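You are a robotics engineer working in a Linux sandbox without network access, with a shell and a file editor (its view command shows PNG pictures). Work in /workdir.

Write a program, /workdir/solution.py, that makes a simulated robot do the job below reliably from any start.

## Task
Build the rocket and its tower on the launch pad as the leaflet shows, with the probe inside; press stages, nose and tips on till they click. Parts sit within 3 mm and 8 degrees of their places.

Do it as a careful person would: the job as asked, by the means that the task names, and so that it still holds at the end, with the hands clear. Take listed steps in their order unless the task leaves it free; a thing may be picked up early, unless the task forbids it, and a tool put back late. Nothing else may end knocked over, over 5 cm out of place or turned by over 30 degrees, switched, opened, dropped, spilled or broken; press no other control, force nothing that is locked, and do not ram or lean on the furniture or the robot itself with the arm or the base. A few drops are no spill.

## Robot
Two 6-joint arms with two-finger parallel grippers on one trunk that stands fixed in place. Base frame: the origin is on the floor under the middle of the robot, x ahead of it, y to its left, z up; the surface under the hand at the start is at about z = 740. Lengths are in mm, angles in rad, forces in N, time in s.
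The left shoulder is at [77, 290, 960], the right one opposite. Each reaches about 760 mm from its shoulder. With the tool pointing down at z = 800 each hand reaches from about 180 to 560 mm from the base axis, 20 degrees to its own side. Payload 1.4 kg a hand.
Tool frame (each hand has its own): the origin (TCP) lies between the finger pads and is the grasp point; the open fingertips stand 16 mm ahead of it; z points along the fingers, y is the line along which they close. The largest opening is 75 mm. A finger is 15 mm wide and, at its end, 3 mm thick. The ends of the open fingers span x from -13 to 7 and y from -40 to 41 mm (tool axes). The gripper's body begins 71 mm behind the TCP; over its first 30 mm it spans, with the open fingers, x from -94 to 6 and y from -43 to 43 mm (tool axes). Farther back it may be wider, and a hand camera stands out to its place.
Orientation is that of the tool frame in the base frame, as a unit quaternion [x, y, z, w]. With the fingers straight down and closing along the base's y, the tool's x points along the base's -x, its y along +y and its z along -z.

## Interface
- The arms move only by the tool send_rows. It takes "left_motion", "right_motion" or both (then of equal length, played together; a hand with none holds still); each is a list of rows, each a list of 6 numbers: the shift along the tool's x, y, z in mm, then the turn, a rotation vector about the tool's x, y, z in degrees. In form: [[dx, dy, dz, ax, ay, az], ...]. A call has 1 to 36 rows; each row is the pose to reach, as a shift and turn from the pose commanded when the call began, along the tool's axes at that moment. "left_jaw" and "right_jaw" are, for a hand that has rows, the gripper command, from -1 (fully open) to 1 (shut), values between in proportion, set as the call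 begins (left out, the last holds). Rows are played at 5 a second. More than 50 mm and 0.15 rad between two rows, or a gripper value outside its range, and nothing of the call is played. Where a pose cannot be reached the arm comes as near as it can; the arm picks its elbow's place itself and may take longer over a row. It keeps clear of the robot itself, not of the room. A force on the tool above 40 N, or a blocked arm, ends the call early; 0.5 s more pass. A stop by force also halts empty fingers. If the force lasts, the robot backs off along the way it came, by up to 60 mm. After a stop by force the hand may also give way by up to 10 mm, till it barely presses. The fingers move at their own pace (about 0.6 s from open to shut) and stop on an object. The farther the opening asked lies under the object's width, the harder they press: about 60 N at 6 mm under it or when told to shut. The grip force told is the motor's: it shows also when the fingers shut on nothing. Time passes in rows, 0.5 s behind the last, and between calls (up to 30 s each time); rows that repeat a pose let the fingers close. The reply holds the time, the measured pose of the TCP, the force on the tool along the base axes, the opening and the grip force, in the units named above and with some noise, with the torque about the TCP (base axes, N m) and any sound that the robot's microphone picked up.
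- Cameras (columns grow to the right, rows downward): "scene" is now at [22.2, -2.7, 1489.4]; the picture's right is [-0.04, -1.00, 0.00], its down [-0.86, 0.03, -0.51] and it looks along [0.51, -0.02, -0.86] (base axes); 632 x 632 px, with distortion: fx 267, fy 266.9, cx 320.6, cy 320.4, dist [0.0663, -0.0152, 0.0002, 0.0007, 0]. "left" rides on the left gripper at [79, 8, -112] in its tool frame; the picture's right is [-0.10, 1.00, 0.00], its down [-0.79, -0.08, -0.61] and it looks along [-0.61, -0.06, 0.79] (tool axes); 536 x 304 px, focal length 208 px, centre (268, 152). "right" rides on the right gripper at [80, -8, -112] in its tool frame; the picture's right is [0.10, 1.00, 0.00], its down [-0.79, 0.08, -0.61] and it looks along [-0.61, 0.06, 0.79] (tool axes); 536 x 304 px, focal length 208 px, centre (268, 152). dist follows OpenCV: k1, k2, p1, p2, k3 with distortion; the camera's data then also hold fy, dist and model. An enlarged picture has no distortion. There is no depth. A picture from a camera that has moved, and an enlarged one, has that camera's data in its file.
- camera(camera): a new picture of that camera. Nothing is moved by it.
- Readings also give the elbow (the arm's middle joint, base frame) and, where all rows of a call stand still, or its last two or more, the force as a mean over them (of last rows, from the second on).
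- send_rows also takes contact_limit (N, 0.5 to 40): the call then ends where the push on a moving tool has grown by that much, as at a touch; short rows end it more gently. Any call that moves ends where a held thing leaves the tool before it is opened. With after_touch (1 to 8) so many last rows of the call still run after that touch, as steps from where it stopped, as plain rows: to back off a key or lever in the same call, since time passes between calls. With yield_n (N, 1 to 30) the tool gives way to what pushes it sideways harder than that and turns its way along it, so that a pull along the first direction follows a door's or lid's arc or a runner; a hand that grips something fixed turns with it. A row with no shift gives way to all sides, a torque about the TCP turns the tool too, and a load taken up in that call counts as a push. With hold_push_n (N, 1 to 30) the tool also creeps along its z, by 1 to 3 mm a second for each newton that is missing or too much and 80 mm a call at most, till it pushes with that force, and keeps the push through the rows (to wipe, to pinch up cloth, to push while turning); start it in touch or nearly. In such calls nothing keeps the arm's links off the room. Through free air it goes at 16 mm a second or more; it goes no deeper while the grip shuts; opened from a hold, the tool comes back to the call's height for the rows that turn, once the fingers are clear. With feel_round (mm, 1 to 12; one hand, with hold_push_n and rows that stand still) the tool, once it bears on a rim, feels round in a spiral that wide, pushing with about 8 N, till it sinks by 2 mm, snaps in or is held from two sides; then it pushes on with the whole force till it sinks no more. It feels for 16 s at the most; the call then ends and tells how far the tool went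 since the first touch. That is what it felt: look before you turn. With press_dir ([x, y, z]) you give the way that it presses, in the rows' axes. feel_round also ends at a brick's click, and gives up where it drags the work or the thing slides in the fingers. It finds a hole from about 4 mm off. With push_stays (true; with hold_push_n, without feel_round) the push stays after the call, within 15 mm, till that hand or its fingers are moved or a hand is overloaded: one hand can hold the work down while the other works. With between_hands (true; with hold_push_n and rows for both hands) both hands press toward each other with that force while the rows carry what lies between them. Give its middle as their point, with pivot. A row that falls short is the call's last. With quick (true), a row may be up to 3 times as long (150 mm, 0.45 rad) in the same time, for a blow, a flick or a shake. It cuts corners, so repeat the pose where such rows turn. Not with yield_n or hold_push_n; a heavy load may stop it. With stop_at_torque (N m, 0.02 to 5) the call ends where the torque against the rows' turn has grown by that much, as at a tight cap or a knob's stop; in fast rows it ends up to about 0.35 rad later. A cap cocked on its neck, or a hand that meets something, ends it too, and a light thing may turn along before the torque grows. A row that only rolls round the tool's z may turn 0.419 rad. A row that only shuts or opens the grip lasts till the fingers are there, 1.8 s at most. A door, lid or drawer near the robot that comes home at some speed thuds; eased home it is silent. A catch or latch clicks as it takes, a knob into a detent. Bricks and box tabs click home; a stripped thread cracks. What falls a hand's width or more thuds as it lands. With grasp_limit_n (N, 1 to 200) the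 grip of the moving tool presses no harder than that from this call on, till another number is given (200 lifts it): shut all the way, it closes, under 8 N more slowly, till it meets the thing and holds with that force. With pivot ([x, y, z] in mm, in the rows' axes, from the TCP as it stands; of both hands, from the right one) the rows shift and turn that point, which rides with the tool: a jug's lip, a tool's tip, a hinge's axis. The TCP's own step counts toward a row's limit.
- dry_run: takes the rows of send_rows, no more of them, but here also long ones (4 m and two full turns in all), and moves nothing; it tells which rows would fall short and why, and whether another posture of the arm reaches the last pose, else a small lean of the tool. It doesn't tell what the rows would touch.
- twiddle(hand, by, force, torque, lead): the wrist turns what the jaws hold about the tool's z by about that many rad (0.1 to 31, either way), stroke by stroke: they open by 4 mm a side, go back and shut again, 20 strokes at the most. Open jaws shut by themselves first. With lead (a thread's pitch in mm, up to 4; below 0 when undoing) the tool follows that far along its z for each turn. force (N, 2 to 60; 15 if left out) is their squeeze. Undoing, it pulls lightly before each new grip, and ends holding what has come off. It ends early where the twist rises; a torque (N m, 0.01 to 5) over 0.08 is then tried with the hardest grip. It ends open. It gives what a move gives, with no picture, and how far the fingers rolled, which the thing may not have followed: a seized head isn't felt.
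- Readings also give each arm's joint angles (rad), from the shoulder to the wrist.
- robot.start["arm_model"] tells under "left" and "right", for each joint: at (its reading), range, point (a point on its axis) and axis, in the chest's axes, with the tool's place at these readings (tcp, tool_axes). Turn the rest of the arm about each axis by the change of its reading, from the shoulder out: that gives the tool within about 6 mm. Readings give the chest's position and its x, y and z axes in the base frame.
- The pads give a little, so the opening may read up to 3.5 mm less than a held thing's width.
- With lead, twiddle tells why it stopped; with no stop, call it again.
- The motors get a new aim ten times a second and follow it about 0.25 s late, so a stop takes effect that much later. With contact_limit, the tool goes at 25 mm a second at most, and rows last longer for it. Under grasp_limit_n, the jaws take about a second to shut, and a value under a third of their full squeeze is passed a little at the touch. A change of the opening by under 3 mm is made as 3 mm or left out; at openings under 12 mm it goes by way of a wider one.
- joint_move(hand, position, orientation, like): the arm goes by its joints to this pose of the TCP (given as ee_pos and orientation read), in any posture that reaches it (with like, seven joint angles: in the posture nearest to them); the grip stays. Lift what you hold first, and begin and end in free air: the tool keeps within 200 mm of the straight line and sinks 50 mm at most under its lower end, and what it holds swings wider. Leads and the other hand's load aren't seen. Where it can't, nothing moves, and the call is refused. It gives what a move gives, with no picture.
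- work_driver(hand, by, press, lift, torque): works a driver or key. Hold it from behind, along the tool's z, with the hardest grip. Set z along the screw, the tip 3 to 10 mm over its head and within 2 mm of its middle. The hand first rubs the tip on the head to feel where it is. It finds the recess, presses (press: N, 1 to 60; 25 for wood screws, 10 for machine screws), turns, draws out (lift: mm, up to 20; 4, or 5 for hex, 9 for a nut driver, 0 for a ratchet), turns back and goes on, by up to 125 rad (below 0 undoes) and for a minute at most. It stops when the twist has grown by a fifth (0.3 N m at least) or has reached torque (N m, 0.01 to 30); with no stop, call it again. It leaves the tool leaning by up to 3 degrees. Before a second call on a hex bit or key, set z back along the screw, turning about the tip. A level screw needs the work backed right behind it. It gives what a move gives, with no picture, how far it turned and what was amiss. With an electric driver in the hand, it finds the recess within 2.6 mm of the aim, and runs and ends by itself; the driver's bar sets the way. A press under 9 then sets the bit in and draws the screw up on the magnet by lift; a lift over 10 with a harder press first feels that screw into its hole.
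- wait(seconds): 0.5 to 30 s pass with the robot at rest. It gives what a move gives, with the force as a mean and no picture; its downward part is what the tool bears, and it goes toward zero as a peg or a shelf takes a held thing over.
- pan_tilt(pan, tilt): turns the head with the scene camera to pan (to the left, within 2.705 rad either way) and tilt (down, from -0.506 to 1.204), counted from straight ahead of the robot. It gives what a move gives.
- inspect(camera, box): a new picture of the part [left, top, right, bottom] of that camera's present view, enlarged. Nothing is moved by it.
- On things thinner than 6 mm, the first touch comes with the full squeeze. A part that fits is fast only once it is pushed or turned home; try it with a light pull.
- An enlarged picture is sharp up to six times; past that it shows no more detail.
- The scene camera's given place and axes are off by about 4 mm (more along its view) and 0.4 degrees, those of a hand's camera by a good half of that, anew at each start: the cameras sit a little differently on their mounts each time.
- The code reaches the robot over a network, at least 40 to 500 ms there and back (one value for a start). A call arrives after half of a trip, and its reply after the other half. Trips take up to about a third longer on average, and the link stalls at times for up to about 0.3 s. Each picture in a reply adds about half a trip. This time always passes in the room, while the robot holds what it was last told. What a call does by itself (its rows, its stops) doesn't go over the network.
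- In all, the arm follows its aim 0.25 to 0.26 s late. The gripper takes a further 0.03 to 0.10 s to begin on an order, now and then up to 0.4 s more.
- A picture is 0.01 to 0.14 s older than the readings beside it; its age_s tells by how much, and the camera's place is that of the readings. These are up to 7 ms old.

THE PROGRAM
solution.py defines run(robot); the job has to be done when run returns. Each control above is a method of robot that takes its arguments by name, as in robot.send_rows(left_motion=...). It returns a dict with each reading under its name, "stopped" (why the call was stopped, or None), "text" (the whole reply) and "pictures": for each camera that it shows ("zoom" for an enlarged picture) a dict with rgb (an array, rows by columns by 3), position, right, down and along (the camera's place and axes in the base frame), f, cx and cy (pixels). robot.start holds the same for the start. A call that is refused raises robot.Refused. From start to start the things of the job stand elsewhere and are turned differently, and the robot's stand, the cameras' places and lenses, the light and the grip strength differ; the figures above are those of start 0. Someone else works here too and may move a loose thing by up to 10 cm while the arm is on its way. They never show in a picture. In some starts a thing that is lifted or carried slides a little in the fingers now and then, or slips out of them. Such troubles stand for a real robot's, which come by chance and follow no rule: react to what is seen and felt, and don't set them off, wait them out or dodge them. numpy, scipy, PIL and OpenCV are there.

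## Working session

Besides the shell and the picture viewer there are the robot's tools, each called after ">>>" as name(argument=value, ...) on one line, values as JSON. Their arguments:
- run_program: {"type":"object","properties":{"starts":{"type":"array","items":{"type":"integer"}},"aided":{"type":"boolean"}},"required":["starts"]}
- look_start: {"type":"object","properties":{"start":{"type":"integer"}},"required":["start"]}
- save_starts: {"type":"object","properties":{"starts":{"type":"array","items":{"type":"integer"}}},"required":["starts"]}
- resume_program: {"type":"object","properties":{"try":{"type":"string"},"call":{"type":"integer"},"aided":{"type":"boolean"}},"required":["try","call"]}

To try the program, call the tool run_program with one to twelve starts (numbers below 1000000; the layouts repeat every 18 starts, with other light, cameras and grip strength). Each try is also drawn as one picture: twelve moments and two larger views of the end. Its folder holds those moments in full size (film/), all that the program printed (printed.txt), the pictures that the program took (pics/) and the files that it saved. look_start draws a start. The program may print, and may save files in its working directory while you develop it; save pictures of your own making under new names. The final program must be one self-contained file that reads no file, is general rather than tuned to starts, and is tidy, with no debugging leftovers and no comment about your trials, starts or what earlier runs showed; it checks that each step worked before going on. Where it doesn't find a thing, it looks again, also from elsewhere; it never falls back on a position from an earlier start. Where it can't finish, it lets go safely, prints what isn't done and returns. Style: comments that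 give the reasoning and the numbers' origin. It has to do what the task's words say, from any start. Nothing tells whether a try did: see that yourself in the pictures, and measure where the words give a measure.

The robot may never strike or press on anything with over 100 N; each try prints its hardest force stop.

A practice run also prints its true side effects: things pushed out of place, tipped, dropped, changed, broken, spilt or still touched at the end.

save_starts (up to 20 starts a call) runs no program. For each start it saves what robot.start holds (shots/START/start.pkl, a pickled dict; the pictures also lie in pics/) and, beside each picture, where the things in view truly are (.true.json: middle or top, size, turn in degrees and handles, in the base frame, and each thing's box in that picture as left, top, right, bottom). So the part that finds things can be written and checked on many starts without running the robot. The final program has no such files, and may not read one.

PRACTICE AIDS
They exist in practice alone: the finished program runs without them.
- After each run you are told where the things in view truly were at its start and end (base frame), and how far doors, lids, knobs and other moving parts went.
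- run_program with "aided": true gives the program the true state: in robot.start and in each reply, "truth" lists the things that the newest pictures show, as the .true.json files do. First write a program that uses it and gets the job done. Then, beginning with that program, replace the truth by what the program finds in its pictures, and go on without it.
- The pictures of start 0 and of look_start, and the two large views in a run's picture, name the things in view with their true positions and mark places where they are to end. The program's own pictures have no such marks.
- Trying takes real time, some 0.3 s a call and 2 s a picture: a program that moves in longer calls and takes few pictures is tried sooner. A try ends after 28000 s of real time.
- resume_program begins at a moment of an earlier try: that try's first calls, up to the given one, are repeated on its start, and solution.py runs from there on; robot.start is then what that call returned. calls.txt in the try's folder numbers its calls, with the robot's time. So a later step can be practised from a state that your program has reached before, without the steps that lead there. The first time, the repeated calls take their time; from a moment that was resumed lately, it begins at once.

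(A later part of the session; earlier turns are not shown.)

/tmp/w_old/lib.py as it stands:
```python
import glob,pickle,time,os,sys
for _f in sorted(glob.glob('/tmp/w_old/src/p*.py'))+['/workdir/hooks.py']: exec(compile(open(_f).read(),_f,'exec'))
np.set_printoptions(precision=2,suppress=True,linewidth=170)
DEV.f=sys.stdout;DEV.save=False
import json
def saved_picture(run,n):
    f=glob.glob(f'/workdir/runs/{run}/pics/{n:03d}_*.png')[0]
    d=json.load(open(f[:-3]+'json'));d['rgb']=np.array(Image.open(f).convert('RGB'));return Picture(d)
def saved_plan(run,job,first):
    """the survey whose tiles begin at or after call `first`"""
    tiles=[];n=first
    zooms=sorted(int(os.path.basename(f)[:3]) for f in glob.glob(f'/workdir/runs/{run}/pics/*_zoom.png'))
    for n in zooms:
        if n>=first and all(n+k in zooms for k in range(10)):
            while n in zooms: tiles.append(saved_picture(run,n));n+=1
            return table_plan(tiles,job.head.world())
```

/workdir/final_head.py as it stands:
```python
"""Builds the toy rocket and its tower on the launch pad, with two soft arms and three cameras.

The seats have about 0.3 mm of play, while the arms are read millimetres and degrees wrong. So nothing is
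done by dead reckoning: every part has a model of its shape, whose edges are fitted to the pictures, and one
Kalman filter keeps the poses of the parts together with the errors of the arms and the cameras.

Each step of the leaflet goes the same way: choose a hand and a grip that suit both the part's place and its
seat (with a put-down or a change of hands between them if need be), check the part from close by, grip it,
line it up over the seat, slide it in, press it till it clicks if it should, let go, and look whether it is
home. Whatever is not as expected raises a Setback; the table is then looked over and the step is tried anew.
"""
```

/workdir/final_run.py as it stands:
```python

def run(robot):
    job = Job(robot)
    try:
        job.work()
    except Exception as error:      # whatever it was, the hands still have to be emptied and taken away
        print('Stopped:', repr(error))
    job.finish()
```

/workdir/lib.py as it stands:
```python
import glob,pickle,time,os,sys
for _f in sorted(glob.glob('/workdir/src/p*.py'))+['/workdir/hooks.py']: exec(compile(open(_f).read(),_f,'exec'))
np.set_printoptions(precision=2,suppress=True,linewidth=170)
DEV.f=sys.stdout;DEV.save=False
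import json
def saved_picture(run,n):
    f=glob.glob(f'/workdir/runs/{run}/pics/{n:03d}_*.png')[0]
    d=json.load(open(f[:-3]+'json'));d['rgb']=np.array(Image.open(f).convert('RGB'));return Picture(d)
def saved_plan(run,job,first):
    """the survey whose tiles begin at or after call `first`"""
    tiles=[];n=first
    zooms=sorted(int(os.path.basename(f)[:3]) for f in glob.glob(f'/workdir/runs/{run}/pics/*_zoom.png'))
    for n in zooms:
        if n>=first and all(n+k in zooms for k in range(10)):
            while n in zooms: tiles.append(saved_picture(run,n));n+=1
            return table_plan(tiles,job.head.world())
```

```bash
cd /workdir && ls && wc -l src/* && cat mkfinal.sh && cat mk2.sh && ls runs | tail -30
```

```text
__pycache__
bak
body.py
body_drop.py
body_h.py
boxfit.py
bundle.py
dev.py
dims.py
ed.py
exp1.py
exp2.py
exp3.py
exp4.py
exp5.py
exp6.py
final_head.py
final_run.py
hooks.py
kin.py
kin_test.py
lib.py
m.py
mk.sh
mk2.sh
mkfinal.sh
mkh.sh
mont.py
pics
plot.py
pv.py
replay.py
resume.sh
resume1.sh
resumeh.sh
resumex.sh
runs
sc.py
shots
solution.py
src
start0
t1.py
t10.py
t11.py
t2.py
t20.py
t21.py
t22.py
t23.py
t24.py
t25.py
t26.py
t27.py
t28.py
t29.py
t3.py
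t30.py
t31.py
t32.py
t33.py
t34.py
t35.py
t36.py
t37.py
t38.py
t39.py
t4.py
t40.py
t41.py
t5.py
t6.py
t7.py
t8.py
t9.py
tiles
tj.py
tmp
tools.py
tr.py
truth.py
turnfit.py
v.sh
    78 src/p0_head.py
   177 src/p1_shapes.py
   120 src/p2_kinematics.py
   162 src/p3_edges.py
   232 src/p4_parts.py
   180 src/p5_belief.py
   319 src/p6_arm.py
   303 src/p7_plan.py
   283 src/p8_find.py
   308 src/p8b_scene.py
   753 src/p9_job.py
  2915 total
#!/bin/bash
cd /workdir
python3 - <<'P'
import glob,re
parts=[open('final_head.py').read()]+[open(f).read() for f in sorted(glob.glob('src/p*.py'))]+[open('final_run.py').read()]
parts=['\n'.join(l for l in p.split('\n') if not l.endswith('# dev')).strip('\n') for p in parts]
s=parts[0]+'\n\n'+'\n\n\n'.join(parts[1:])+'\n'
s=re.sub(r'(?<=\n)\n{3,}','\n\n',s)
s=re.sub(r'\n\n\n(?=    )','\n\n',s)
assert 'DEV' not in s
open('solution.py','w').write(s)
P
python3 -m py_compile solution.py; wc solution.py
#!/bin/bash
cd /workdir; cat src/p*.py hooks.py $1 > solution.py; python3 -m py_compile solution.py
047_start119
047_start120
047_start121
047_start122
047_start123
048_start114
048_start119
049_start119
050_start114
051_start119
052_start0
052_start1
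052_start2
052_start3
053_start2
054_start2
055_start2
056_start0
057_start10
057_start11
057_start12
057_start13
057_start14
057_start15
057_start4
057_start5
057_start6
057_start7
057_start8
057_start9
```

```bash
cd /workdir && cat src/final_head.py src/final_run.py && grep -n "def \|^class " src/p9_job.py
```

```text
cat: src/final_head.py: No such file or directory
cat: src/final_run.py: No such file or directory
```

```bash
cd /workdir && cat final_head.py final_run.py && cat src/p9_job.py | sed -n 1,330p
```

```text
"""Builds the toy rocket and its tower on the launch pad, with two soft arms and three cameras.

The seats have about 0.3 mm of play, while the arms are read millimetres and degrees wrong. So nothing is
done by dead reckoning: every part has a model of its shape, whose edges are fitted to the pictures, and one
Kalman filter keeps the poses of the parts together with the errors of the arms and the cameras.

Each step of the leaflet goes the same way: choose a hand and a grip that suit both the part's place and its
seat (with a put-down or a change of hands between them if need be), check the part from close by, grip it,
line it up over the seat, slide it in, press it till it clicks if it should, let go, and look whether it is
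home. Whatever is not as expected raises a Setback; the table is then looked over and the step is tried anew.
"""


def run(robot):
    job = Job(robot)
    try:
        job.work()
    except Exception as error:      # whatever it was, the hands still have to be emptied and taken away
        print('Stopped:', repr(error))
    job.finish()
# ---------------------------------------------------------------------------
# Fitting a part into its seat
# ---------------------------------------------------------------------------

IN_HAND = spread((0.7, 1.5, 0.7), 1.0)          # just after the grip, along the tool's axes
IN_SEAT = spread((0.5, 0.5, 1.0), (0.25, 0.25, 0.4))    # the seats have about 0.3 mm of play
SWAY = spread((2.5, 2.5, 0.5), 0.2)     # the tower is loose in its socket, and leans toward its arm by up to 5 degrees
DROOP = spread((0.5, 4, 0.5), 0.2)     # and the arm is loose on the tower's post: it hangs by about 4 degrees
HOME = 1.5      # mm over its place up to which a part counts as seated: half of what the task allows


class Fitting:
    """Brings the part in a hand to `place` in the frame of `host`, or to `short` mm over it."""

    def __init__(self, scene, arm, host, place, short):
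        self.scene, self.arm, self.host, self.place, self.short = scene, arm, host, place, short
        self.body, self.kind = arm.held, arm.held.kind
        self.foot = np.array([3.0 if self.kind is FIN else 0, 0, 0])    # the middle of what enters the seat
        self.clicks, self.hold = arm.clicks, arm.held.T
        self.both_cameras = self.kind is TOWER_ARM      # the hand sees it end-on, the head from the side

    def seat(self):
        return self.host.world() @ self.place

    def tool_at(self, height):
        return self.seat() @ shift(0, 0, height) @ inverse(self.body.T)

    def offset(self):
        return apply(inverse(self.seat()) @ self.body.world(), self.foot) - self.foot

    def level(self):
        return self.offset()[2]

    def entered(self):
        """Within 7 mm sideways a part that misses its seat stands on it, within 15 mm one that goes on a stud.
        A tip grips its stud from 2 mm down, and gets no farther till it is pressed."""
        level, aside = (self.kind.depth - 1, 15) if self.kind.clicks else (0.7 * self.kind.depth, 7)
        return self.level() < level and np.linalg.norm(self.offset()[:2]) < aside

    def look(self):
        """Measures the part and the seat in one picture: what is wrong with the arm then drops out."""
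        scene, arm = self.scene, self.arm
        scene.check_hold(arm)
        below = apply(self.seat(), self.kind.shape.corners - [0, 0, 25])
        points = np.vstack([scene.outline(self.body), below[below[:, 2] > TABLE_Z]])
        self.body.loosen(0.1 * IN_HAND, inverse(self.body.T) @ shift(*PINCH))
        if self.both_cameras:
            scene.compare(scene.head_picture(points), scene.head, self.body)
        return self.body in scene.compare(scene.picture(arm, points), arm.camera, self.body)

    def check_grip(self):
        """With the part slid in the fingers, the hand may not fit in beside the seat any more."""
        if np.linalg.norm(twist_of(shift(*-PINCH) @ self.body.T @ inverse(self.hold) @ shift(*PINCH)) / spread(5, 3)) > 1:
            raise Mishap(f'the {self.kind.name} has slid in the fingers')

    def note(self, what):  # dev
        DEV.log('   ', what, self.offset(), twist_of(inverse(self.seat()) @ self.body.world())[:3] / DEG, 'F', DEV.force(self.arm))  # dev

    def unsettle_host(self):
        if self.host.kind is TOWER:
            self.scene.right_tower(self.host)
        for body in self.host.line()[:-1]:
            body.loosen(0.4 * IN_SEAT)

    def approach(self):
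        self.unsettle_host()
        self.host.doubts = 0
        self.scene.travel(self.arm, climb(self.arm.joints_above(self.tool_at(self.kind.depth), 2))[:2][-1])
        self.scene.look_round(self.arm)
        if not self.look():
            self.arm.sound = False
            raise Setback(f'the {self.kind.name} does not show in the hand')
        if self.host.doubts > 1:
            raise Mishap(f'the {self.host.kind.name} is not as it was left')
        self.check_grip()

    def align(self, aside):
        """Hovers 5 mm over the seat, such that the shoulder alone can lower the part onto it, `aside` of its
        middle: one joint moves far more truly than six. Gives the shoulder's turn for that."""
        arm, depth = self.arm, self.kind.depth
        arm.line_to(shift(*aside) @ self.tool_at(depth + 6), 8.0)
        looked = False
        for k in range(18):
            miss, J = arm.miss(shift(*aside) @ self.tool_at(depth), apply(self.body.T, self.foot))
            gap, drop = -miss[5], J[:, 1] / -J[5, 1]
            # The chamfers take in about 1 mm; what the joints cannot do at once is asked for less and less.
            allowed = spread((1.0, 1.0, 30 if self.kind.round else 1.2), 0.45) * (1 + 0.08 * k)
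            weigh = (np.eye(6) + np.outer(drop, np.eye(6)[5])) / allowed[:, None]
            weigh[5, 5] = 1 / 4
            DEV.log('    hover', ((miss - gap * drop) / spread(1, 1))[:5], gap, looked)  # dev
            if gap < 1.5:
                arm.follow([arm.q + np.eye(6)[1] * (5 - gap) / J[5, 1]], 4.0)
                looked = False
            elif k > 0 and not arm.nudge(miss - 5 * drop, J, weigh):
                looked = False
            elif looked and k > 0:
                break
            else:
                self.look()
                looked = True
        self.check_grip()
        if np.linalg.norm((miss - gap * drop)[3:]) > 4:
            raise Setback(f'the {self.kind.name} does not come over its seat')
        return (max(gap, 0) + 3) / -J[5, 1]

    def push(self, q, force, jab=False):
        return self.arm.push(q, -force * self.seat()[:3, 2], apply(self.body.T, self.foot), jab)

    def joints_toward(self, height):
        """The joints for another level, with the part left where the seat has guided it sideways. But a
        booster leans away under a push, so a tip is kept over its place."""
        now = self.arm.world() if self.kind is TIP else self.tool_at(self.level())
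        change = self.arm.joints_for(self.tool_at(height)) - self.arm.joints_for(now)
        return self.arm.q + np.nan_to_num(change)

    def slide(self, forces):
        """Pushes the part down 6 mm at a time, with the next force whenever it has stuck."""
        forces = list(forces)
        while forces and (level := self.level()) > self.short + 0.7:
            self.push(self.joints_toward(max(level - 6, self.short - 1)), forces[0])
            self.note('slide %d' % forces[0])  # dev
            if level - self.level() < 1.5:
                forces.pop(0)
        self.push(self.arm.q, 1.5)
        self.arm.loosen(0.15 * DEG)
        if self.host.kind is TOWER:
            self.host.loosen(0.5 * SWAY)
        self.look()
        self.note('slid')  # dev

    def lifts_host(self):
        """A tip that has gripped its stud after all takes the booster up with it. That is then put back."""
        seated = self.host.T
        self.host.loosen(JOLTED)
        self.scene.look_at(self.arm, self.host)
        lifted = self.host.T[2, 3] > seated[2, 3] + 3
        DEV.log('    lifts host', lifted, self.host.T[:3, 3] - seated[:3, 3])  # dev
        self.host.put(self.host.parent, seated, IN_SEAT)
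        if lifted:
            self.arm.line_to(self.tool_at(self.kind.depth - 4), 4.0, free=False)
        return lifted

    def enter(self):
        """The hand's camera judges distance least well. So later tries begin a little farther or nearer,
        and the head looks on too."""
        away = unit((self.seat() - self.arm.camera.world())[:3, 3] * [1, 1, 0])
        for k, aside in enumerate((0, 0, 1.3, -1.3, 2.6, -2.6)):
            turn = self.align(aside * away)
            self.arm.follow([self.arm.q + np.eye(6)[1] * turn], 4.0, free=False)
            self.note('landed')  # dev
            if self.kind.round:
                self.place = self.place @ rot(2, yaw_of(inverse(self.seat()) @ self.body.world()))
            self.slide((4, 6, 8, 11))
            if self.kind.clicks and (k == 3 or self.kind is TIP) and not self.entered():
                self.slide((16, 22))
            if self.entered() or self.arm.clicks > self.clicks:
                return
            self.body.loosen(0.5 * IN_HAND, inverse(self.body.T) @ shift(*PINCH))
            self.arm.line_to(shift(0, 0, 7) @ self.arm.world(), 8.0)
            if self.kind is TIP and self.lifts_host():
                return
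            self.unsettle_host()
            self.both_cameras = True
            self.look()
        self.arm.line_to(self.tool_at(self.kind.depth + 15))
        self.arm.sound = False
        raise Setback(f'the {self.kind.name} does not go in')

    def press(self, regripped):
        """Ever harder till the click. A stretched arm counts as blocked once it has pushed with about 28 N
        for 0.4 s: what is needed beyond that is given in short jabs. A hand that lies nearly level is
        blocked by half as much: it only sets the part on, to be taken again from above."""
        arm, q, blocked = self.arm, self.joints_toward(-1), False
        most = 28 / strain(arm.q[None], apply(inverse(arm.base), self.seat()[:3, 3]))[0] ** 0.25
        for force in (12, 16, 20, 24, 28, 33, 38, 43) if regripped or most > 18 else (0.75 * most,):
            if arm.clicks == self.clicks:
                blocked |= not self.push(q, force, jab=blocked)
                self.note('press %d' % force)  # dev
        self.push(arm.q, 1.5)
        arm.loosen(0.2 * DEG)

    def run(self):
        scene, arm, body = self.scene, self.arm, self.body
        try:
            if not (regripped := self.entered()):
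                self.approach()
                self.enter()
            if self.kind.clicks:
                self.press(regripped)
            elif self.level() > self.short + HOME:
                self.slide((8, 12, 16))
        finally:
            body.clicked |= arm.clicks > self.clicks
        # What is let go short of its place may slide on.
        level = 0 if body.clicked else max(self.level(), 0)
        self.push(arm.q, 0)
        body.put(self.host, self.place @ shift(0, 0, level / 3), spread((1, 1, 2), (0.6, 0.6, 1.5 + level / 2)))
        if body.kind is TOWER_ARM:
            # Its hub is loose on the post, and its weight tips it by 4 degrees about the hub's edge.
            body.T = body.T @ shift(11, 0, 0) @ rot(1, 3 * DEG) @ shift(-11, 0, 0)
            self.host.loosen(SWAY)
        scene.release(arm)
        self.note('left')  # dev


# ---------------------------------------------------------------------------
# The job
# ---------------------------------------------------------------------------

FLAT_KINDS = FIN, TOWER_ARM     # once these have fallen over, one hand alone cannot stand them up
Route = collections.namedtuple('Route', 'cost body arm grip width sound target turn short')


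class Job(Scene):
    MOVES_A_STEP = 24       # picks, put-downs and setbacks after which a step is given up

    def __init__(self, robot):
        super().__init__(robot)
        self.placed = [None] * len(STEPS)
        self.pad.built = True
        self.troubles, self.attempt = [], None
        self.moves = collections.Counter()

    # -- the leaflet --

    def open_steps(self):
        return [step for step, body in enumerate(self.placed) if not (body and body.built)]

    def host(self, step):
        return self.pad if STEPS[step][1] is None else self.placed[STEPS[step][1]]

    def goal(self, step):
        _, below, place = STEPS[step]
        return (self.pad.world() if below is None else self.goal(below)) @ place

    def right_tower(self, tower):
        """Without its arm, the tower stands about upright again."""
        tower.put(self.pad, STEPS[self.placed.index(tower)][2], 0.5 * SWAY)

    def loose(self):
        return [body for body in self.bodies() if not body.built and body.kind is not RACK]

    def room_at(self, step, body):
        """The room when a step has come: earlier parts are in their places then, and gone from the table."""
        to_do = self.open_steps()
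        gone = {STEPS[k][0] for k in to_do if k < step} - {STEPS[step][0]}
        others = [b for b in self.bodies() if b is not body and b.kind not in gone and not (b.built and b.parent)]
        return np.vstack([b.kind.room(b.world()) for b in others] + [self.clutter]
                         + [kind.room(self.goal(k)) for k, (kind, _, _) in enumerate(STEPS) if k < step or k not in to_do])

    # -- choosing --

    def route(self, body, step, detours=True):
        """The next leg on the cheapest way of a body to its seat in a step."""
        kind, room, later = body.kind, self.room(body), self.room_at(step, body)
        held, upright = isinstance(body.parent, Arm), body.world()[2, 2] > 0.97
        router = Router(self.arms, kind, self.troubles, body if held else None)
        start = router.hand(body.parent) if held else router.station(body.world(), room)
        target = end = router.seat(self.goal(step), later)
        now = step == self.open_steps()[0]
        cost = best_move(start, end)[0] if now else np.inf
        if detours and cost > 2 * MOVE_COST and np.isfinite(start.cost.min()):
            rests = [(kind.rests[0], kind.rests[0], 0)]
            if not upright and kind not in FLAT_KINDS:
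                # Laying it down anew gets dearer each time, so that this does not go on for ever.
                lying = min(kind.rests[1:], key=lambda rest: abs(rest - body.world())[2, 2])
                rests.append((lying, lying, MOVE_COST * body.laid))
                # The hand turns a part by 100 degrees at most; a squat one does the remainder by itself.
                if body.fallen and kind.round and kind is not BOOSTER:
                    rests.append((*kind.teeter(), 2))
            stations = router.between(self.spots, np.vstack([room, later]), rests)
            if kind is TOWER_ARM and now:
                # On the tower but turned wrongly, it can be taken flatter than from the table.
                turned = [router.seat(end.T @ Q, room) for Q in QUARTERS[1:]]
                stations += [s._replace(cost=s.cost + MOVE_COST, again=s.again + MOVE_COST) for s in turned]
            around, first = best_detour(start, end, stations)
            if around < cost:
                cost, target = around, first
            if np.isinf(cost) and kind in FLAT_KINDS and not held and not upright:
                handing = [second_grips(kind, G, width).min() if usable else np.inf
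                           for G, width, usable in zip(kind.grips, kind.widths, np.isfinite(start.cost).any(0))]
                target = start._replace(cost=np.add(handing, 3 * MOVE_COST))
                cost = best_move(start, target)[0]
        i, g = best_move(start, target)[1]
        grip = router.grips[g] if held else kind.alike[start.turn[i, g]] @ router.grips[g]
        return Route(cost, body, self.arms[i], grip, router.widths[g], router.sound[g], target,
                     kind.alike[target.turn[i, g]], target.short[i, g])

    def last_step_for(self, body):
        return [step for step in self.open_steps() if STEPS[step][0] is body.kind][-1]

    def graspable(self, body, room):
        return np.isfinite(Router(self.arms, body.kind).station(body.world(), room).cost.min())

    def make_way(self, body, depth=2):
        """A route that takes off a neighbour which keeps the hand from a body, or else a neighbour of that;
        None if there is none."""
        if not depth or self.graspable(body, self.room(body)):
            return None
        near = sorted(self.loose(), key=lambda other: np.linalg.norm((self.middle(other) - self.middle(body))[:2, 3]))
        in_the_way = [other for other in near[1:7] if other.kind is not body.kind and self.graspable(body, self.room(body, other))]
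        for other in in_the_way:
            if np.isfinite((route := self.route(other, self.last_step_for(other))).cost):
                return route
        return next(filter(None, (self.make_way(other, depth - 1) for other in in_the_way)), None)

    def choose(self, step):
        """First comes any part that the growing rocket would put out of reach, then the part of this step."""
        for body in self.loose():
            if body.kind not in (FIN, STEPS[step][0]):
                later = self.last_step_for(body)
                if not self.graspable(body, self.room_at(later, body)):
                    route = self.route(body, later)
                    if route := route if np.isfinite(route.cost) else self.make_way(body):
                        return route
        options = [body for body in self.loose() if body.kind is STEPS[step][0]]
        # One that is in this seat already is finished first; next comes one that has fallen, before it is built in.
        options = ([body for body in options if self.in_seat(body, step)]
                   or [body for body in options if body.world()[2, 2] < 0.7 and self.graspable(body, self.room(body))]
                   or options)
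        routes = [self.route(body, step, detours=False) for body in options]
        if min((route.cost for route in routes), default=0) > 2 * MOVE_COST:
            routes = [self.route(body, step) for body in options]
        routes = [route for route in routes if np.isfinite(route.cost)] or filter(None, map(self.make_way, options))
        return min(routes, key=lambda route: route.cost, default=None)

    def in_seat(self, body, step, level=None):
        """Is it in this step's seat, and not over `level` mm short of home (or else: at all entered)?"""
        seat = self.host(step).world() @ STEPS[step][2]
        off = inverse(seat) @ body.kind.nearest(body.world(), seat)
```

```bash
cd /workdir && cat src/p9_job.py | sed -n 330,760p
```

```text
        off = inverse(seat) @ body.kind.nearest(body.world(), seat)
        return (np.linalg.norm(off[:2, 3]) < 3 and off[2, 3] < (level or body.kind.depth - 1)
                and np.linalg.norm(twist_of(off)[:3]) < 8 * DEG)

    def accept(self, step):
        """Ticks a step off if its part has been seen at home, having clicked where it should. One that
        will go no farther in try after try may be nearly the task's 3 mm short."""
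        level = min(HOME + 0.15 * self.moves[step], 2.8)
        for body in self.loose():
            if (body.kind is STEPS[step][0] and body.parent is self.host(step) and not body.doubts
                    and body.clicked >= body.kind.clicks and self.in_seat(body, step, level)):
                body.relabel(inverse(body.T) @ body.kind.nearest(body.T, STEPS[step][2]))
                body.settle(STEPS[step][2], IN_SEAT * (1, 1, 10 if body.kind.round else 1, 1, 1, 1))
                body.built, self.placed[step] = True, body
                return True
        return False

    # -- handling --

    def opening(self, tool, width, body):
        """As wide round a part as the neighbours allow, up to 13 mm a side."""
        room = self.room(body)
        gap = next((gap for gap in (13, 10, 7.5, 6) if np.isfinite(hand_cost(tool[None], width + 2 * gap + 2, room)[0])),
                   FINGER_GAP - 0.5)
        return min(width + 2 * gap, FULL_OPENING)

    def over(self, tool, body):
        """How far the tool has to rise for the fingertips to be over a body."""
        return self.outline(body)[:, 2].max() - apply(tool, PINCH)[2] + 10

    def check_hold(self, arm):
        """Shut on nothing, the fingers read about 0; the thinnest part, a fin, reads 3 mm. After
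        a slip they may have caught the part's top where it landed."""
        body = arm.held
        if body and (arm.slipped or arm.opening < 1.5):
            self.lose(arm)
            raise Mishap(f'the {body.kind.name} is not in the hand')
        if body and abs(arm.opening - arm.width) > 2.5:
            arm.sound = False

    def lose(self, arm):
        body, arm.held, arm.slipped = arm.held, None, False
        self.rest(body, body.world(), ON_TABLE)
        body.lost = body.fallen = True
        arm.grip(arm.width + 2 * FINGER_GAP)

    def centre(self, arm, body, G):
        """Brings the open fingers to the grip G on a body, to within 1.5 to 3 mm and 2 to 3 degrees."""
        axes = (body.world() @ G)[:3, :3].T
        weigh = np.zeros((7, 6))
        weigh[:3, :3], weigh[3:6, 3:], weigh[6, 5] = axes / (np.c_[2, 3, 2].T * DEG), axes / np.c_[3, 1.5, 3].T, 1 / 1.5
        for k in range(6):
            miss, J = arm.miss(body.world() @ G, PINCH)
            if arm.nudge(miss, J, weigh / (1 + 0.1 * k)):
                break
        DEV.log('  centred after', k, miss / spread(1, 1))  # dev

    def grasp(self, arm, body, G, width, sound):
        """Shuts the fingers. The pads centre the part and square it up; its place and turn in their plane stay."""
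        arm.grip(0)
        DEV.log('  gripped', arm.opening)  # dev
        if isinstance(body.parent, Body):
            self.unsettle(body.parent, 0.3 * ON_TABLE if body.kind is FIN else IN_SEAT)
        pinch, middle = shift(*PINCH), shift(*apply(G, PINCH))
        off = twist_of(inverse(arm.world() @ pinch) @ body.world() @ G @ pinch) * [0, 1, 0, 1, 0, 1]
        askew = body.kind is TOWER_ARM and not sound and not by_ends(G)
        if askew:
            G = middle @ rot(2, -wrap(np.arctan2(-G[0, 1], G[1, 1]), np.pi)) @ inverse(middle) @ G
        body.put(arm, pinch @ small_pose(off) @ inverse(G @ pinch), IN_HAND, G @ pinch)
        if not sound:
            body.loosen(spread((2, 2, 15 * askew), 2), middle)
        arm.held, arm.sound, arm.width = body, sound, width - 1     # the pads give by 1 mm
        arm.setbacks = body.misses = 0
        self.check_hold(arm)

    def pick(self, route, lift):
        arm, body, G, parent = route.arm, route.body, route.grip, route.body.parent
        tool = body.world() @ G
        body.misses += 1
        self.travel(arm, arm.joints_above(tool, self.over(tool, body) + 15),
                    **arm.jaw(self.opening(tool, route.width, body)))

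        def moved():
            """So far from where it was thought to be, it may need another grip."""
            return np.linalg.norm(twist_of(inverse(tool) @ body.world() @ G) / spread(8, 20)) > 1

        for _ in range(3):
            if (body not in self.look_round(arm) or body.fallen) and not self.look_at(arm, body):
                body.doubts = 2
                raise Mishap(f'the {body.kind.name} is not where it was')
            if moved():
                return
            # The fingers come straight down on either side of it.
            miss, _ = arm.miss(body.world() @ G, PINCH)
            if (aside := np.linalg.norm(miss[3:5])) > 2.5:
                arm.line_to(shift(0, 0, -miss[5]) @ body.world() @ G)
            if aside < 7:
                break
        tool = body.world() @ G
        arm.line_to(shift(0, 0, 1.5) @ tool)
        if (not self.look_at(arm, body) and body.doubts) or moved():
            body.doubts = 2
            raise Setback(f'the {body.kind.name} is not between the fingers')
        self.centre(arm, body, G)
        if body.kind is FIN and not route.sound:
            arm.line_to(shift(0, 0, -6) @ arm.world(), 3.0, free=False)     # till the fingertips touch the ground
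        self.grasp(arm, body, G, route.width, route.sound)
        if lift:
            body.clicked = False
            arm.line_to(shift(0, 0, 25) @ arm.world(), 10.0)
            if body.kind is TOWER_ARM and parent:
                self.right_tower(parent)
            self.check_hold(arm)
            before = body.T  # dev
            arm.sound &= self.look_at(arm, body) or body in self.observe(self.head_picture(self.outline(body)), self.head, [body])
            DEV.log('  lifted', arm.sound, twist_of(inverse(before @ G @ shift(*PINCH)) @ body.T @ G @ shift(*PINCH)) / spread(1, 1), arm.opening)  # dev

    def hand_over(self, giver, step):
        """The other hand takes the part with a grip that can stand it up. False if there is no way to."""
        body, kind, taker = giver.held, giver.held.kind, self.arms[giver is self.arms[0]]
        onward = Router([taker], kind).seat(self.goal(step), self.room_at(step, body)).cost[0]
        costs = second_grips(kind, inverse(body.T), giver.opening) + np.minimum(onward, MOVE_COST + 5 * (1 + kind.grips[:, 2, 2]))
        for g in np.argsort(costs)[:min(np.isfinite(costs).sum(), 6)]:
            G, width = kind.grips[g], kind.widths[g]
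            if (place := meeting(giver, taker, G, self.room(body), self.rng)) is not None:
                break
        else:
            DEV.log('!! no hand over', np.sort(costs)[:6])  # dev
            return False
        DEV.log('== hand over', giver.name, 'G', G[:3, 2], apply(G, PINCH), 'at', place[:3, 3], np.sort(costs)[:3], 'call', DEV.calls)  # dev
        self.travel(giver, giver.joints_for(place @ inverse(body.T)))
        self.check_hold(giver)
        self.look_at(giver, body)
        self.move(taker, taker.joints_above(body.world() @ G @ shift(0, 0, -STAND_BACK), 0), **taker.jaw(width + 20))
        try:
            for back in (40, 20, 0):
                if not self.look_at(taker, body) and back < 40:
                    raise Setback(f'the other hand does not see the {kind.name}')
                taker.line_to(body.world() @ G @ shift(0, 0, -back), 8.0)
            self.look_at(taker, body)
            self.centre(taker, body, G)
            taker.grip(0)
            if abs(taker.opening - width + 1) > 1.5:
                raise Setback(f'the other hand has missed the {kind.name}')
            self.grasp(taker, body, G, width, True)
            giver.held = None
        finally:
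            empty = taker if giver.held else giver
            empty.grip(width + 20 if giver.held else giver.opening + 15)
            empty.line_to(empty.world() @ shift(0, 0, -STAND_BACK), 8.0)
            self.park(empty)
        body.loosen(SLID / 2, G @ shift(*PINCH))
        self.check_hold(taker)
        taker.sound &= self.look_at(taker, body)
        return True

    def release(self, arm):
        """Opens the hand, lifts it off the part and checks that the part has stayed."""
        body, arm.held = arm.held, None
        arm.grip(self.opening(arm.world(), arm.opening + 1, body))
        arm.line_to(shift(0, 0, self.over(arm.world(), body) + 12) @ arm.world(), 10.0)
        if not self.look_at(arm, body) and not self.look_for(body):
            body.doubts = 2
            raise Setback(f'the {body.kind.name} is not where it was let go')

    def put_down(self, arm, T, rest):
        body = arm.held
        self.travel(arm, arm.joints_above(T @ inverse(body.T), 30))
        self.check_hold(arm)
        self.look_round(arm)
        self.look_at(arm, body)
        arm.line_to(shift(0, 0, 7) @ T @ inverse(body.T), 10.0)
        # The joints' springs turn the 4 mm too many into a push of a newton or two.
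        arm.line_to(shift(0, 0, -4) @ T @ inverse(body.T), 4.0, free=False)
        now = body.world()
        DEV.log('  put down', twist_of(inverse(T) @ now) / spread(1, 1), DEV.force(arm))  # dev
        arm.push(arm.q, np.zeros(3), PINCH)
        body.laid += rest[2, 2] < 0.9
        self.rest(body, shift(*(now - T)[:2, 3], 0) @ rest, ON_TABLE * (1 if np.allclose(T, rest) else 2))
        self.release(arm)

    def lay_down(self, arm):
        """For a hold that is good for nothing: lowers it on a free spot till the hand sinks no more."""
        body, room = arm.held, self.room(arm.held)
        spots = self.spots[np.argsort(np.linalg.norm(self.spots - arm.world()[:3, 3], axis=1)
                                      - 5 * np.minimum(distances(self.spots, room), 130))]
        for spot in spots:
            T = on_table(*spot[:2], np.arctan2(*(spot - arm.base[:3, 3])[1::-1])) @ rot(1, -20 * DEG) @ TOOL_DOWN
            if all(np.isfinite(posture_cost(arm.joints_for(shift(0, 0, up) @ T))) for up in (20, 120)):
                self.travel(arm, arm.joints_above(T, 120))
                break
        for _ in range(25):
            height = arm.world()[2, 3]
            arm.line_to(shift(0, 0, -8) @ arm.world(), 4.0, free=False)
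            if arm.world()[2, 3] > min(height - 3, height * (height > TABLE_Z + 30)):
                break
        self.lose(arm)
        raise Mishap(f'the {body.kind.name} has been laid down unseen')

    def shove(self, body):
        """Pushes a part that cannot be taken as it lies to freer ground, where it is then sought anew."""
        body.misses = 0
        if not (way := best_shove(self.arms, body, self.room(body), self.spots, self.rng)):
            raise Setback(f'no hand gets at the {body.kind.name}')
        arm, tool, stroke = way
        DEV.log('== shove', body.kind.name, arm.name, 'at', apply(tool, PINCH), 'by', stroke, 'along', tool[:3, 2], 'call', DEV.calls)  # dev
        self.travel(arm, arm.joints_above(tool, max(self.over(tool, body) + 15, 40)), **arm.jaw(0))
        self.look_round(arm)
        arm.line_to(shift(0, 0, 8) @ tool)
        self.look_round(arm)
        body.lost = body.fallen = True
        for place, step in ((tool, 4.0), (shift(*stroke) @ tool, 3.0), (shift(*0.9 * stroke[:2], 30) @ tool, 8.0)):
            arm.line_to(place, step, free=False)
        raise Mishap(f'the {body.kind.name} has been pushed aside')

    def advance(self, step):
        """One move toward a step: a pick, a put-down or the fitting."""
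        for body in self.bodies():
            if body.parent is None and body is not self.pad:
                self.unsettle(body, 0.12 * ON_TABLE)
        holder = next((arm for arm in self.arms if arm.held), None)
        if holder:
            self.check_hold(holder)
            body = holder.held
            route = self.route(body, step if body.kind is STEPS[step][0] else self.last_step_for(body))
            if np.isinf(route.cost) and body.kind in FLAT_KINDS and body.doubts < 2:
                if self.hand_over(holder, self.last_step_for(body) if body.kind is not STEPS[step][0] else step):
                    return
        else:
            route = self.choose(step)
        if holder and (np.isinf(route.cost) or body.doubts > 3 or holder.setbacks > 4):
            self.lay_down(holder)
        spare = [] if holder else [body for body in self.loose() if body.kind is STEPS[step][0] and not body.parent]
        for body in spare:
            if body.misses > (2 if route else 0):
                self.shove(body)
        if route is None:
            self.moves[step] += 2       # so that this is tried a few times only
            for body in spare:      # perhaps it does not lie as it was thought to
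                body.misses += 1
                body.doubts = 0 if self.look_for(body) else 2
            raise Setback(f'no way is found to fit the {STEPS[step][0].name}')
        arm, body = route.arm, route.body
        self.attempt = arm, (route.target.T @ route.turn if holder else body.world()) @ route.grip
        tool = self.attempt[1]  # dev
        DEV.log('== step', step, 'deliver' if holder else 'pick', body.kind.name, arm.name, 'cost', route.cost, 'lean', round(np.degrees(np.arctan2(-tool[2, 0], -tool[2, 2]))), 'at', tool[:3, 3].round(), 'seat' if route.target.seat else 'table', 'short', route.short, 't', DEV.clock(), 'call', DEV.calls)  # dev
        if not holder:
            self.pick(route, lift=not (route.target.seat and self.in_seat(body, step)))
        elif route.target.seat:
            body.relabel(inverse(route.turn))
            place = STEPS[step][2] @ inverse(self.goal(step)) @ route.target.T
            Fitting(self, arm, self.host(step), place, route.short).run()
        else:
            self.put_down(arm, route.target.T @ route.turn, route.target.rest @ route.turn)

    def recheck(self, body):
        """Looks again at a part that should be in a seat. If it is not home there, its step is open again."""
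        body.loosen(JOLTED)
        body.built = False
        body.doubts = 0 if self.look_for(body) else 2
        if body in self.placed:
            self.accept(self.placed.index(body))

    def seek_in_seat(self, step, within):
        """A part that was last seen `within` so many mm of the step's seat may have dropped into it."""
        kind, _, place = STEPS[step]
        for body in self.unsure():
            if body.kind is kind and np.linalg.norm((body.world() - self.goal(step))[:2, 3]) < within:
                if kind is TOWER_ARM:
                    place = min((place @ Q for Q in QUARTERS), key=lambda T: np.linalg.norm(self.host(step).world() @ T - body.world()))
                body.put(self.host(step), place @ shift(0, 0, kind.depth / 3), spread(0, (0, 0, kind.depth / 3)))
                body.lost = False
                self.recheck(body)
                body.lost = body.doubts > 0
                return

    def recover(self, step):
        """Lifts the hands, and finds what is lost or in doubt: from the hand, from the head, from all round."""
        away = [arm for arm in self.arms if not arm.parked()]
        for arm in away:
            self.check_hold(arm)
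            if arm.world()[2, 3] < TABLE_Z + 200:
                with contextlib.suppress(Setback):
                    arm.follow(climb(arm.q)[:4], 10.0, free=False)
            self.check_hold(arm)
        self.seek_in_seat(step, 15)
        for arm in away:
            self.glance(arm)
        if self.unsure():
            self.survey()
            self.search()
        host = self.host(step)
        if host.doubts > 1 and host is not self.pad:
            self.recheck(host)
        self.seek_in_seat(step, np.inf)
        for body in self.unsure():
            body.doubts = 1     # it may only be hidden

    def prepare(self):
        """Finds the things and calibrates the hands' cameras on them. True if the pad has been found."""
        for _ in range(3):
            try:
                self.survey()
                if self.pad.lost:
                    self.search()
                if not self.pad.lost:
                    for arm in self.arms:
                        self.calibrate(arm)
                    break
            except (Setback, self.robot.Refused) as setback:
                DEV.log('!! SETBACK', setback)  # dev
                print('Setback:', setback)
        return not self.pad.lost

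    def build(self):
        shaken = bool(self.unsure())
        while (steps := self.open_steps()) and self.moves[step := steps[0]] < self.MOVES_A_STEP:
            try:
                self.attempt = None
                fitting = any(arm.held and self.in_seat(arm.held, step) for arm in self.arms)
                if shaken or (not fitting and any(not body.lost for body in self.unsure())):
                    shaken = False
                    DEV.log('== recover', [b.kind.name for b in self.unsure()])  # dev
                    self.recover(step)
                elif not self.accept(step):
                    DEV.checkpoint(self)  # dev
                    self.moves[step] += 1
                    self.advance(step)
            except (Setback, self.robot.Refused) as setback:
                DEV.log('!! SETBACK', setback)  # dev
                print('Setback:', setback)
                if self.attempt and not isinstance(setback, Mishap):
                    self.troubles.append(self.attempt)
                for arm in self.arms:
                    arm.setbacks += 1
                    arm.sound &= arm.setbacks < 3
                self.moves[step] += self.attempt is None
                shaken = True

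    # -- the end --

    def tower_off(self):
        """How far the tower's lean takes its top from its place (mm). Along its view the head sees that
        so poorly that it counts half."""
        top = (0, 0, TOWER.height)
        return np.linalg.norm((apply(self.placed[-2].world(), top) - apply(self.goal(len(STEPS) - 2), top)) * [0.5, 1, 0])

    def straighten(self, push):
        """Its arm tips the tower toward the rocket till it bears on its socket's wall. Tilted back by a
        finger, it levers its foot up to that wall; let down slowly, it then stays upright."""
        upright, router, room = self.goal(len(STEPS) - 2), Router(self.arms, ASTRIDE), self.room(self.placed[-1])
        before, astride, back, clear = shift(-45, 0, 0), shift(0, 0, 0), shift(0, 12 + push, 0), shift(0, 3, 0)
        cost = sum(router.costs(upright @ place, room, 0, False)[0] for place in (before, astride, clear))
        if np.isinf(cost.min()):
            raise Setback('no hand gets at the tower')
        i, g = np.unravel_index(cost.argmin(), cost.shape)
        arm, G = self.arms[i], ASTRIDE.grips[g]
        DEV.log('== straighten', arm.name, cost.min(), G[:3, 2])  # dev
        self.travel(arm, arm.joints_above(upright @ before @ G, 0), **arm.jaw(48))
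        self.look_round(arm)
        try:
            for place, step in ((before, 8.0), (astride, 8.0), (astride, 4.0), (back, 3.0), (clear, 0.8)):
                arm.line_to(self.goal(len(STEPS) - 2) @ place @ G, step, free=step > 3)
                if place is astride:
                    self.look_round(arm)
                DEV.log('   hand at', apply(inverse(self.goal(len(STEPS) - 2)) @ arm.world(), PINCH))  # dev
        finally:
            arm.line_to(upright @ before @ clear @ G, 8.0)

    def passes(self):
        """The last look, from the head. A part that is not in its place has its step opened again;
        tail, fins and probe are locked in by the parts over them."""
        for arm in self.arms:
            self.park(arm)
        tower, beam = self.placed[-2:]
        tower.loosen(SWAY)
        beam.loosen(DROOP, shift(11, 0, 0))
        for body in self.placed:
            body.doubts = 0
        self.compare(self.head_picture(np.vstack([self.outline(body) for body in self.placed])), self.head)
        for body in self.placed[::-1]:
            if body.doubts and body.kind not in (TAIL, FIN, PROBE):
                DEV.log('!! last look doubts', body.kind.name)  # dev
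                self.recheck(body)
                if body.doubts and not body.kind.clicks:
                    self.rest(body, body.world(), ON_TABLE)
                    body.lost = True
        DEV.log('== last look: tower off', self.tower_off(), [(x['centre'], x['tilt']) for x in self.robot.truth or [] if 'tower' in x['name']], self.pad.world()[:3, 3])  # dev
        return not self.open_steps() and self.tower_off() < 2

    def work(self):
        if self.prepare():
            self.complete()

    def complete(self):
        # A push of 6.5 mm tilts the tower by 3.8 degrees; its play is about 2.
        for push in (6.5, 8, 9, 9, None):
            self.build()
            try:
                if self.open_steps() or self.passes():
                    return
                if push and not self.open_steps():
                    DEV.checkpoint(self)  # dev
                    self.straighten(push)
            except Setback as setback:
                DEV.log('!! SETBACK', setback)  # dev
                print('Setback:', setback)

    def finish(self):
        """Lays down what is still held, takes the hands away and tells how far the job has got."""
        for arm in self.arms:
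            with contextlib.suppress(Setback, self.robot.Refused):
                if arm.held:
                    self.lay_down(arm)
            with contextlib.suppress(Setback, self.robot.Refused):
                self.park(arm)
        if undone := [STEPS[step][0].name for step in self.open_steps()]:
            print('Not done:', ', '.join(undone))
        elif self.tower_off() > 3:
            print('All is built, but the tower is not upright.')
        else:
            print('The rocket and its tower are built.')
```

```bash
cd /workdir && grep -n -A14 "== hand over" runs/057_start11/printed.txt | cut -c1-220 | head -70; echo ------; grep -n -B6 -A14 "== hand over" runs/057_start12/printed.txt | cut -c1-220 | head -70; cat tmp/t93.py; ls runs/057_start11/ck runs/057_start12/ck | tr '\n' ' '
```

```text
------
import sys;sys.path.insert(0,'/workdir')
from lib import *
def load(run,ck):
    job=DEV.restore(f'runs/{run}/ck/{ck}.pkl',None)
    if hasattr(job,'skip'):
        skip=job.skip
        job.open_steps=lambda:[k for k in Job.open_steps(job) if k not in skip]
    return job
if __name__=='__main__':
  for ck in (641,652):
    job=load('052_start2',ck)
    b=[b for b in job.loose() if b.kind is TIP and b.fallen][0]
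    held=isinstance(b.parent,Arm)
    router=Router(job.arms,TIP,job.troubles,b if held else None)
    room,later=job.room(b),job.room_at(10,b)
    start=router.hand(b.parent) if held else router.station(b.world(),room)
    end=router.seat(job.goal(10),later)
    print(ck,'tilt',np.degrees(np.arccos(b.world()[2,2])),'held',held)
    lean=np.degrees(lean_of(router.grips))
    t0=time.time()
    st=router.between(job.spots,np.vstack([room,later]),[TIP.rests[1]],[TIP.resting(rot(1,25*DEG))]);print(time.time()-t0,len(st))
    up=np.min([s.cost for s in st if s.T[2,2]>.99],0);ti=np.min([s.cost for s in st if .8<s.T[2,2]<.99],0);ly=np.min([s.cost for s in st if s.T[2,2]<.8],0)
    for g in range(len(lean)):
        if np.isfinite(start.cost[:,g]).any() or (not held and np.isfinite(ly[:,g]).any()):
            print(g,round(lean[g]),apply(router.grips[g],PINCH),router.sound[g],'start',start.cost[:,g],'seat',end.cost[:,g],'up',up[:,g],'tilted',ti[:,g],'lying',ly[:,g])
runs/057_start11/ck: 1014.pkl 1026.pkl 1043.pkl 1052.pkl 1088.pkl 1099.pkl 1115.pkl 1137.pkl 1167.pkl 1179.pkl 118.pkl 1196.pkl 1207.pkl 1216.pkl 1226.pkl 1257.pkl 1264.pkl 128.pkl 1288.pkl 1300.pkl 1310.pkl 1321.pkl 1356.pkl 1365.pkl 1395.pkl 1405.pkl 168.pkl 177.pkl 204.pkl 215.pkl 221.pkl 231.pkl 249.pkl 28.pkl 308.pkl 317.pkl 346.pkl 39.pkl 397.pkl 460.pkl 521.pkl 583.pkl 645.pkl 65.pkl 654.pkl 673.pkl 685.pkl 711.pkl 720.pkl 736.pkl 745.pkl 75.pkl 754.pkl 765.pkl 789.pkl 800.pkl 823.pkl 834.pkl 84.pkl 867.pkl 876.pkl 900.pkl 910.pkl 943.pkl 95.pkl 953.pkl 980.pkl 990.pkl  runs/057_start12/ck: 1051.pkl 1110.pkl 1118.pkl 112.pkl 1139.pkl 1148.pkl 1165.pkl 1174.pkl 1183.pkl 1196.pkl 127.pkl 145.pkl 154.pkl 164.pkl 175.pkl 205.pkl 213.pkl 239.pkl 247.pkl 276.pkl 28.pkl 285.pkl 291.pkl 300.pkl 318.pkl 365.pkl 41.pkl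 439.pkl 452.pkl 462.pkl 481.pkl 492.pkl 515.pkl 525.pkl 544.pkl 554.pkl 574.pkl 583.pkl 59.pkl 607.pkl 617.pkl 643.pkl 660.pkl 671.pkl 68.pkl 717.pkl 729.pkl 751.pkl 762.pkl 812.pkl 83.pkl 871.pkl 93.pkl 930.pkl 990.pkl 
```

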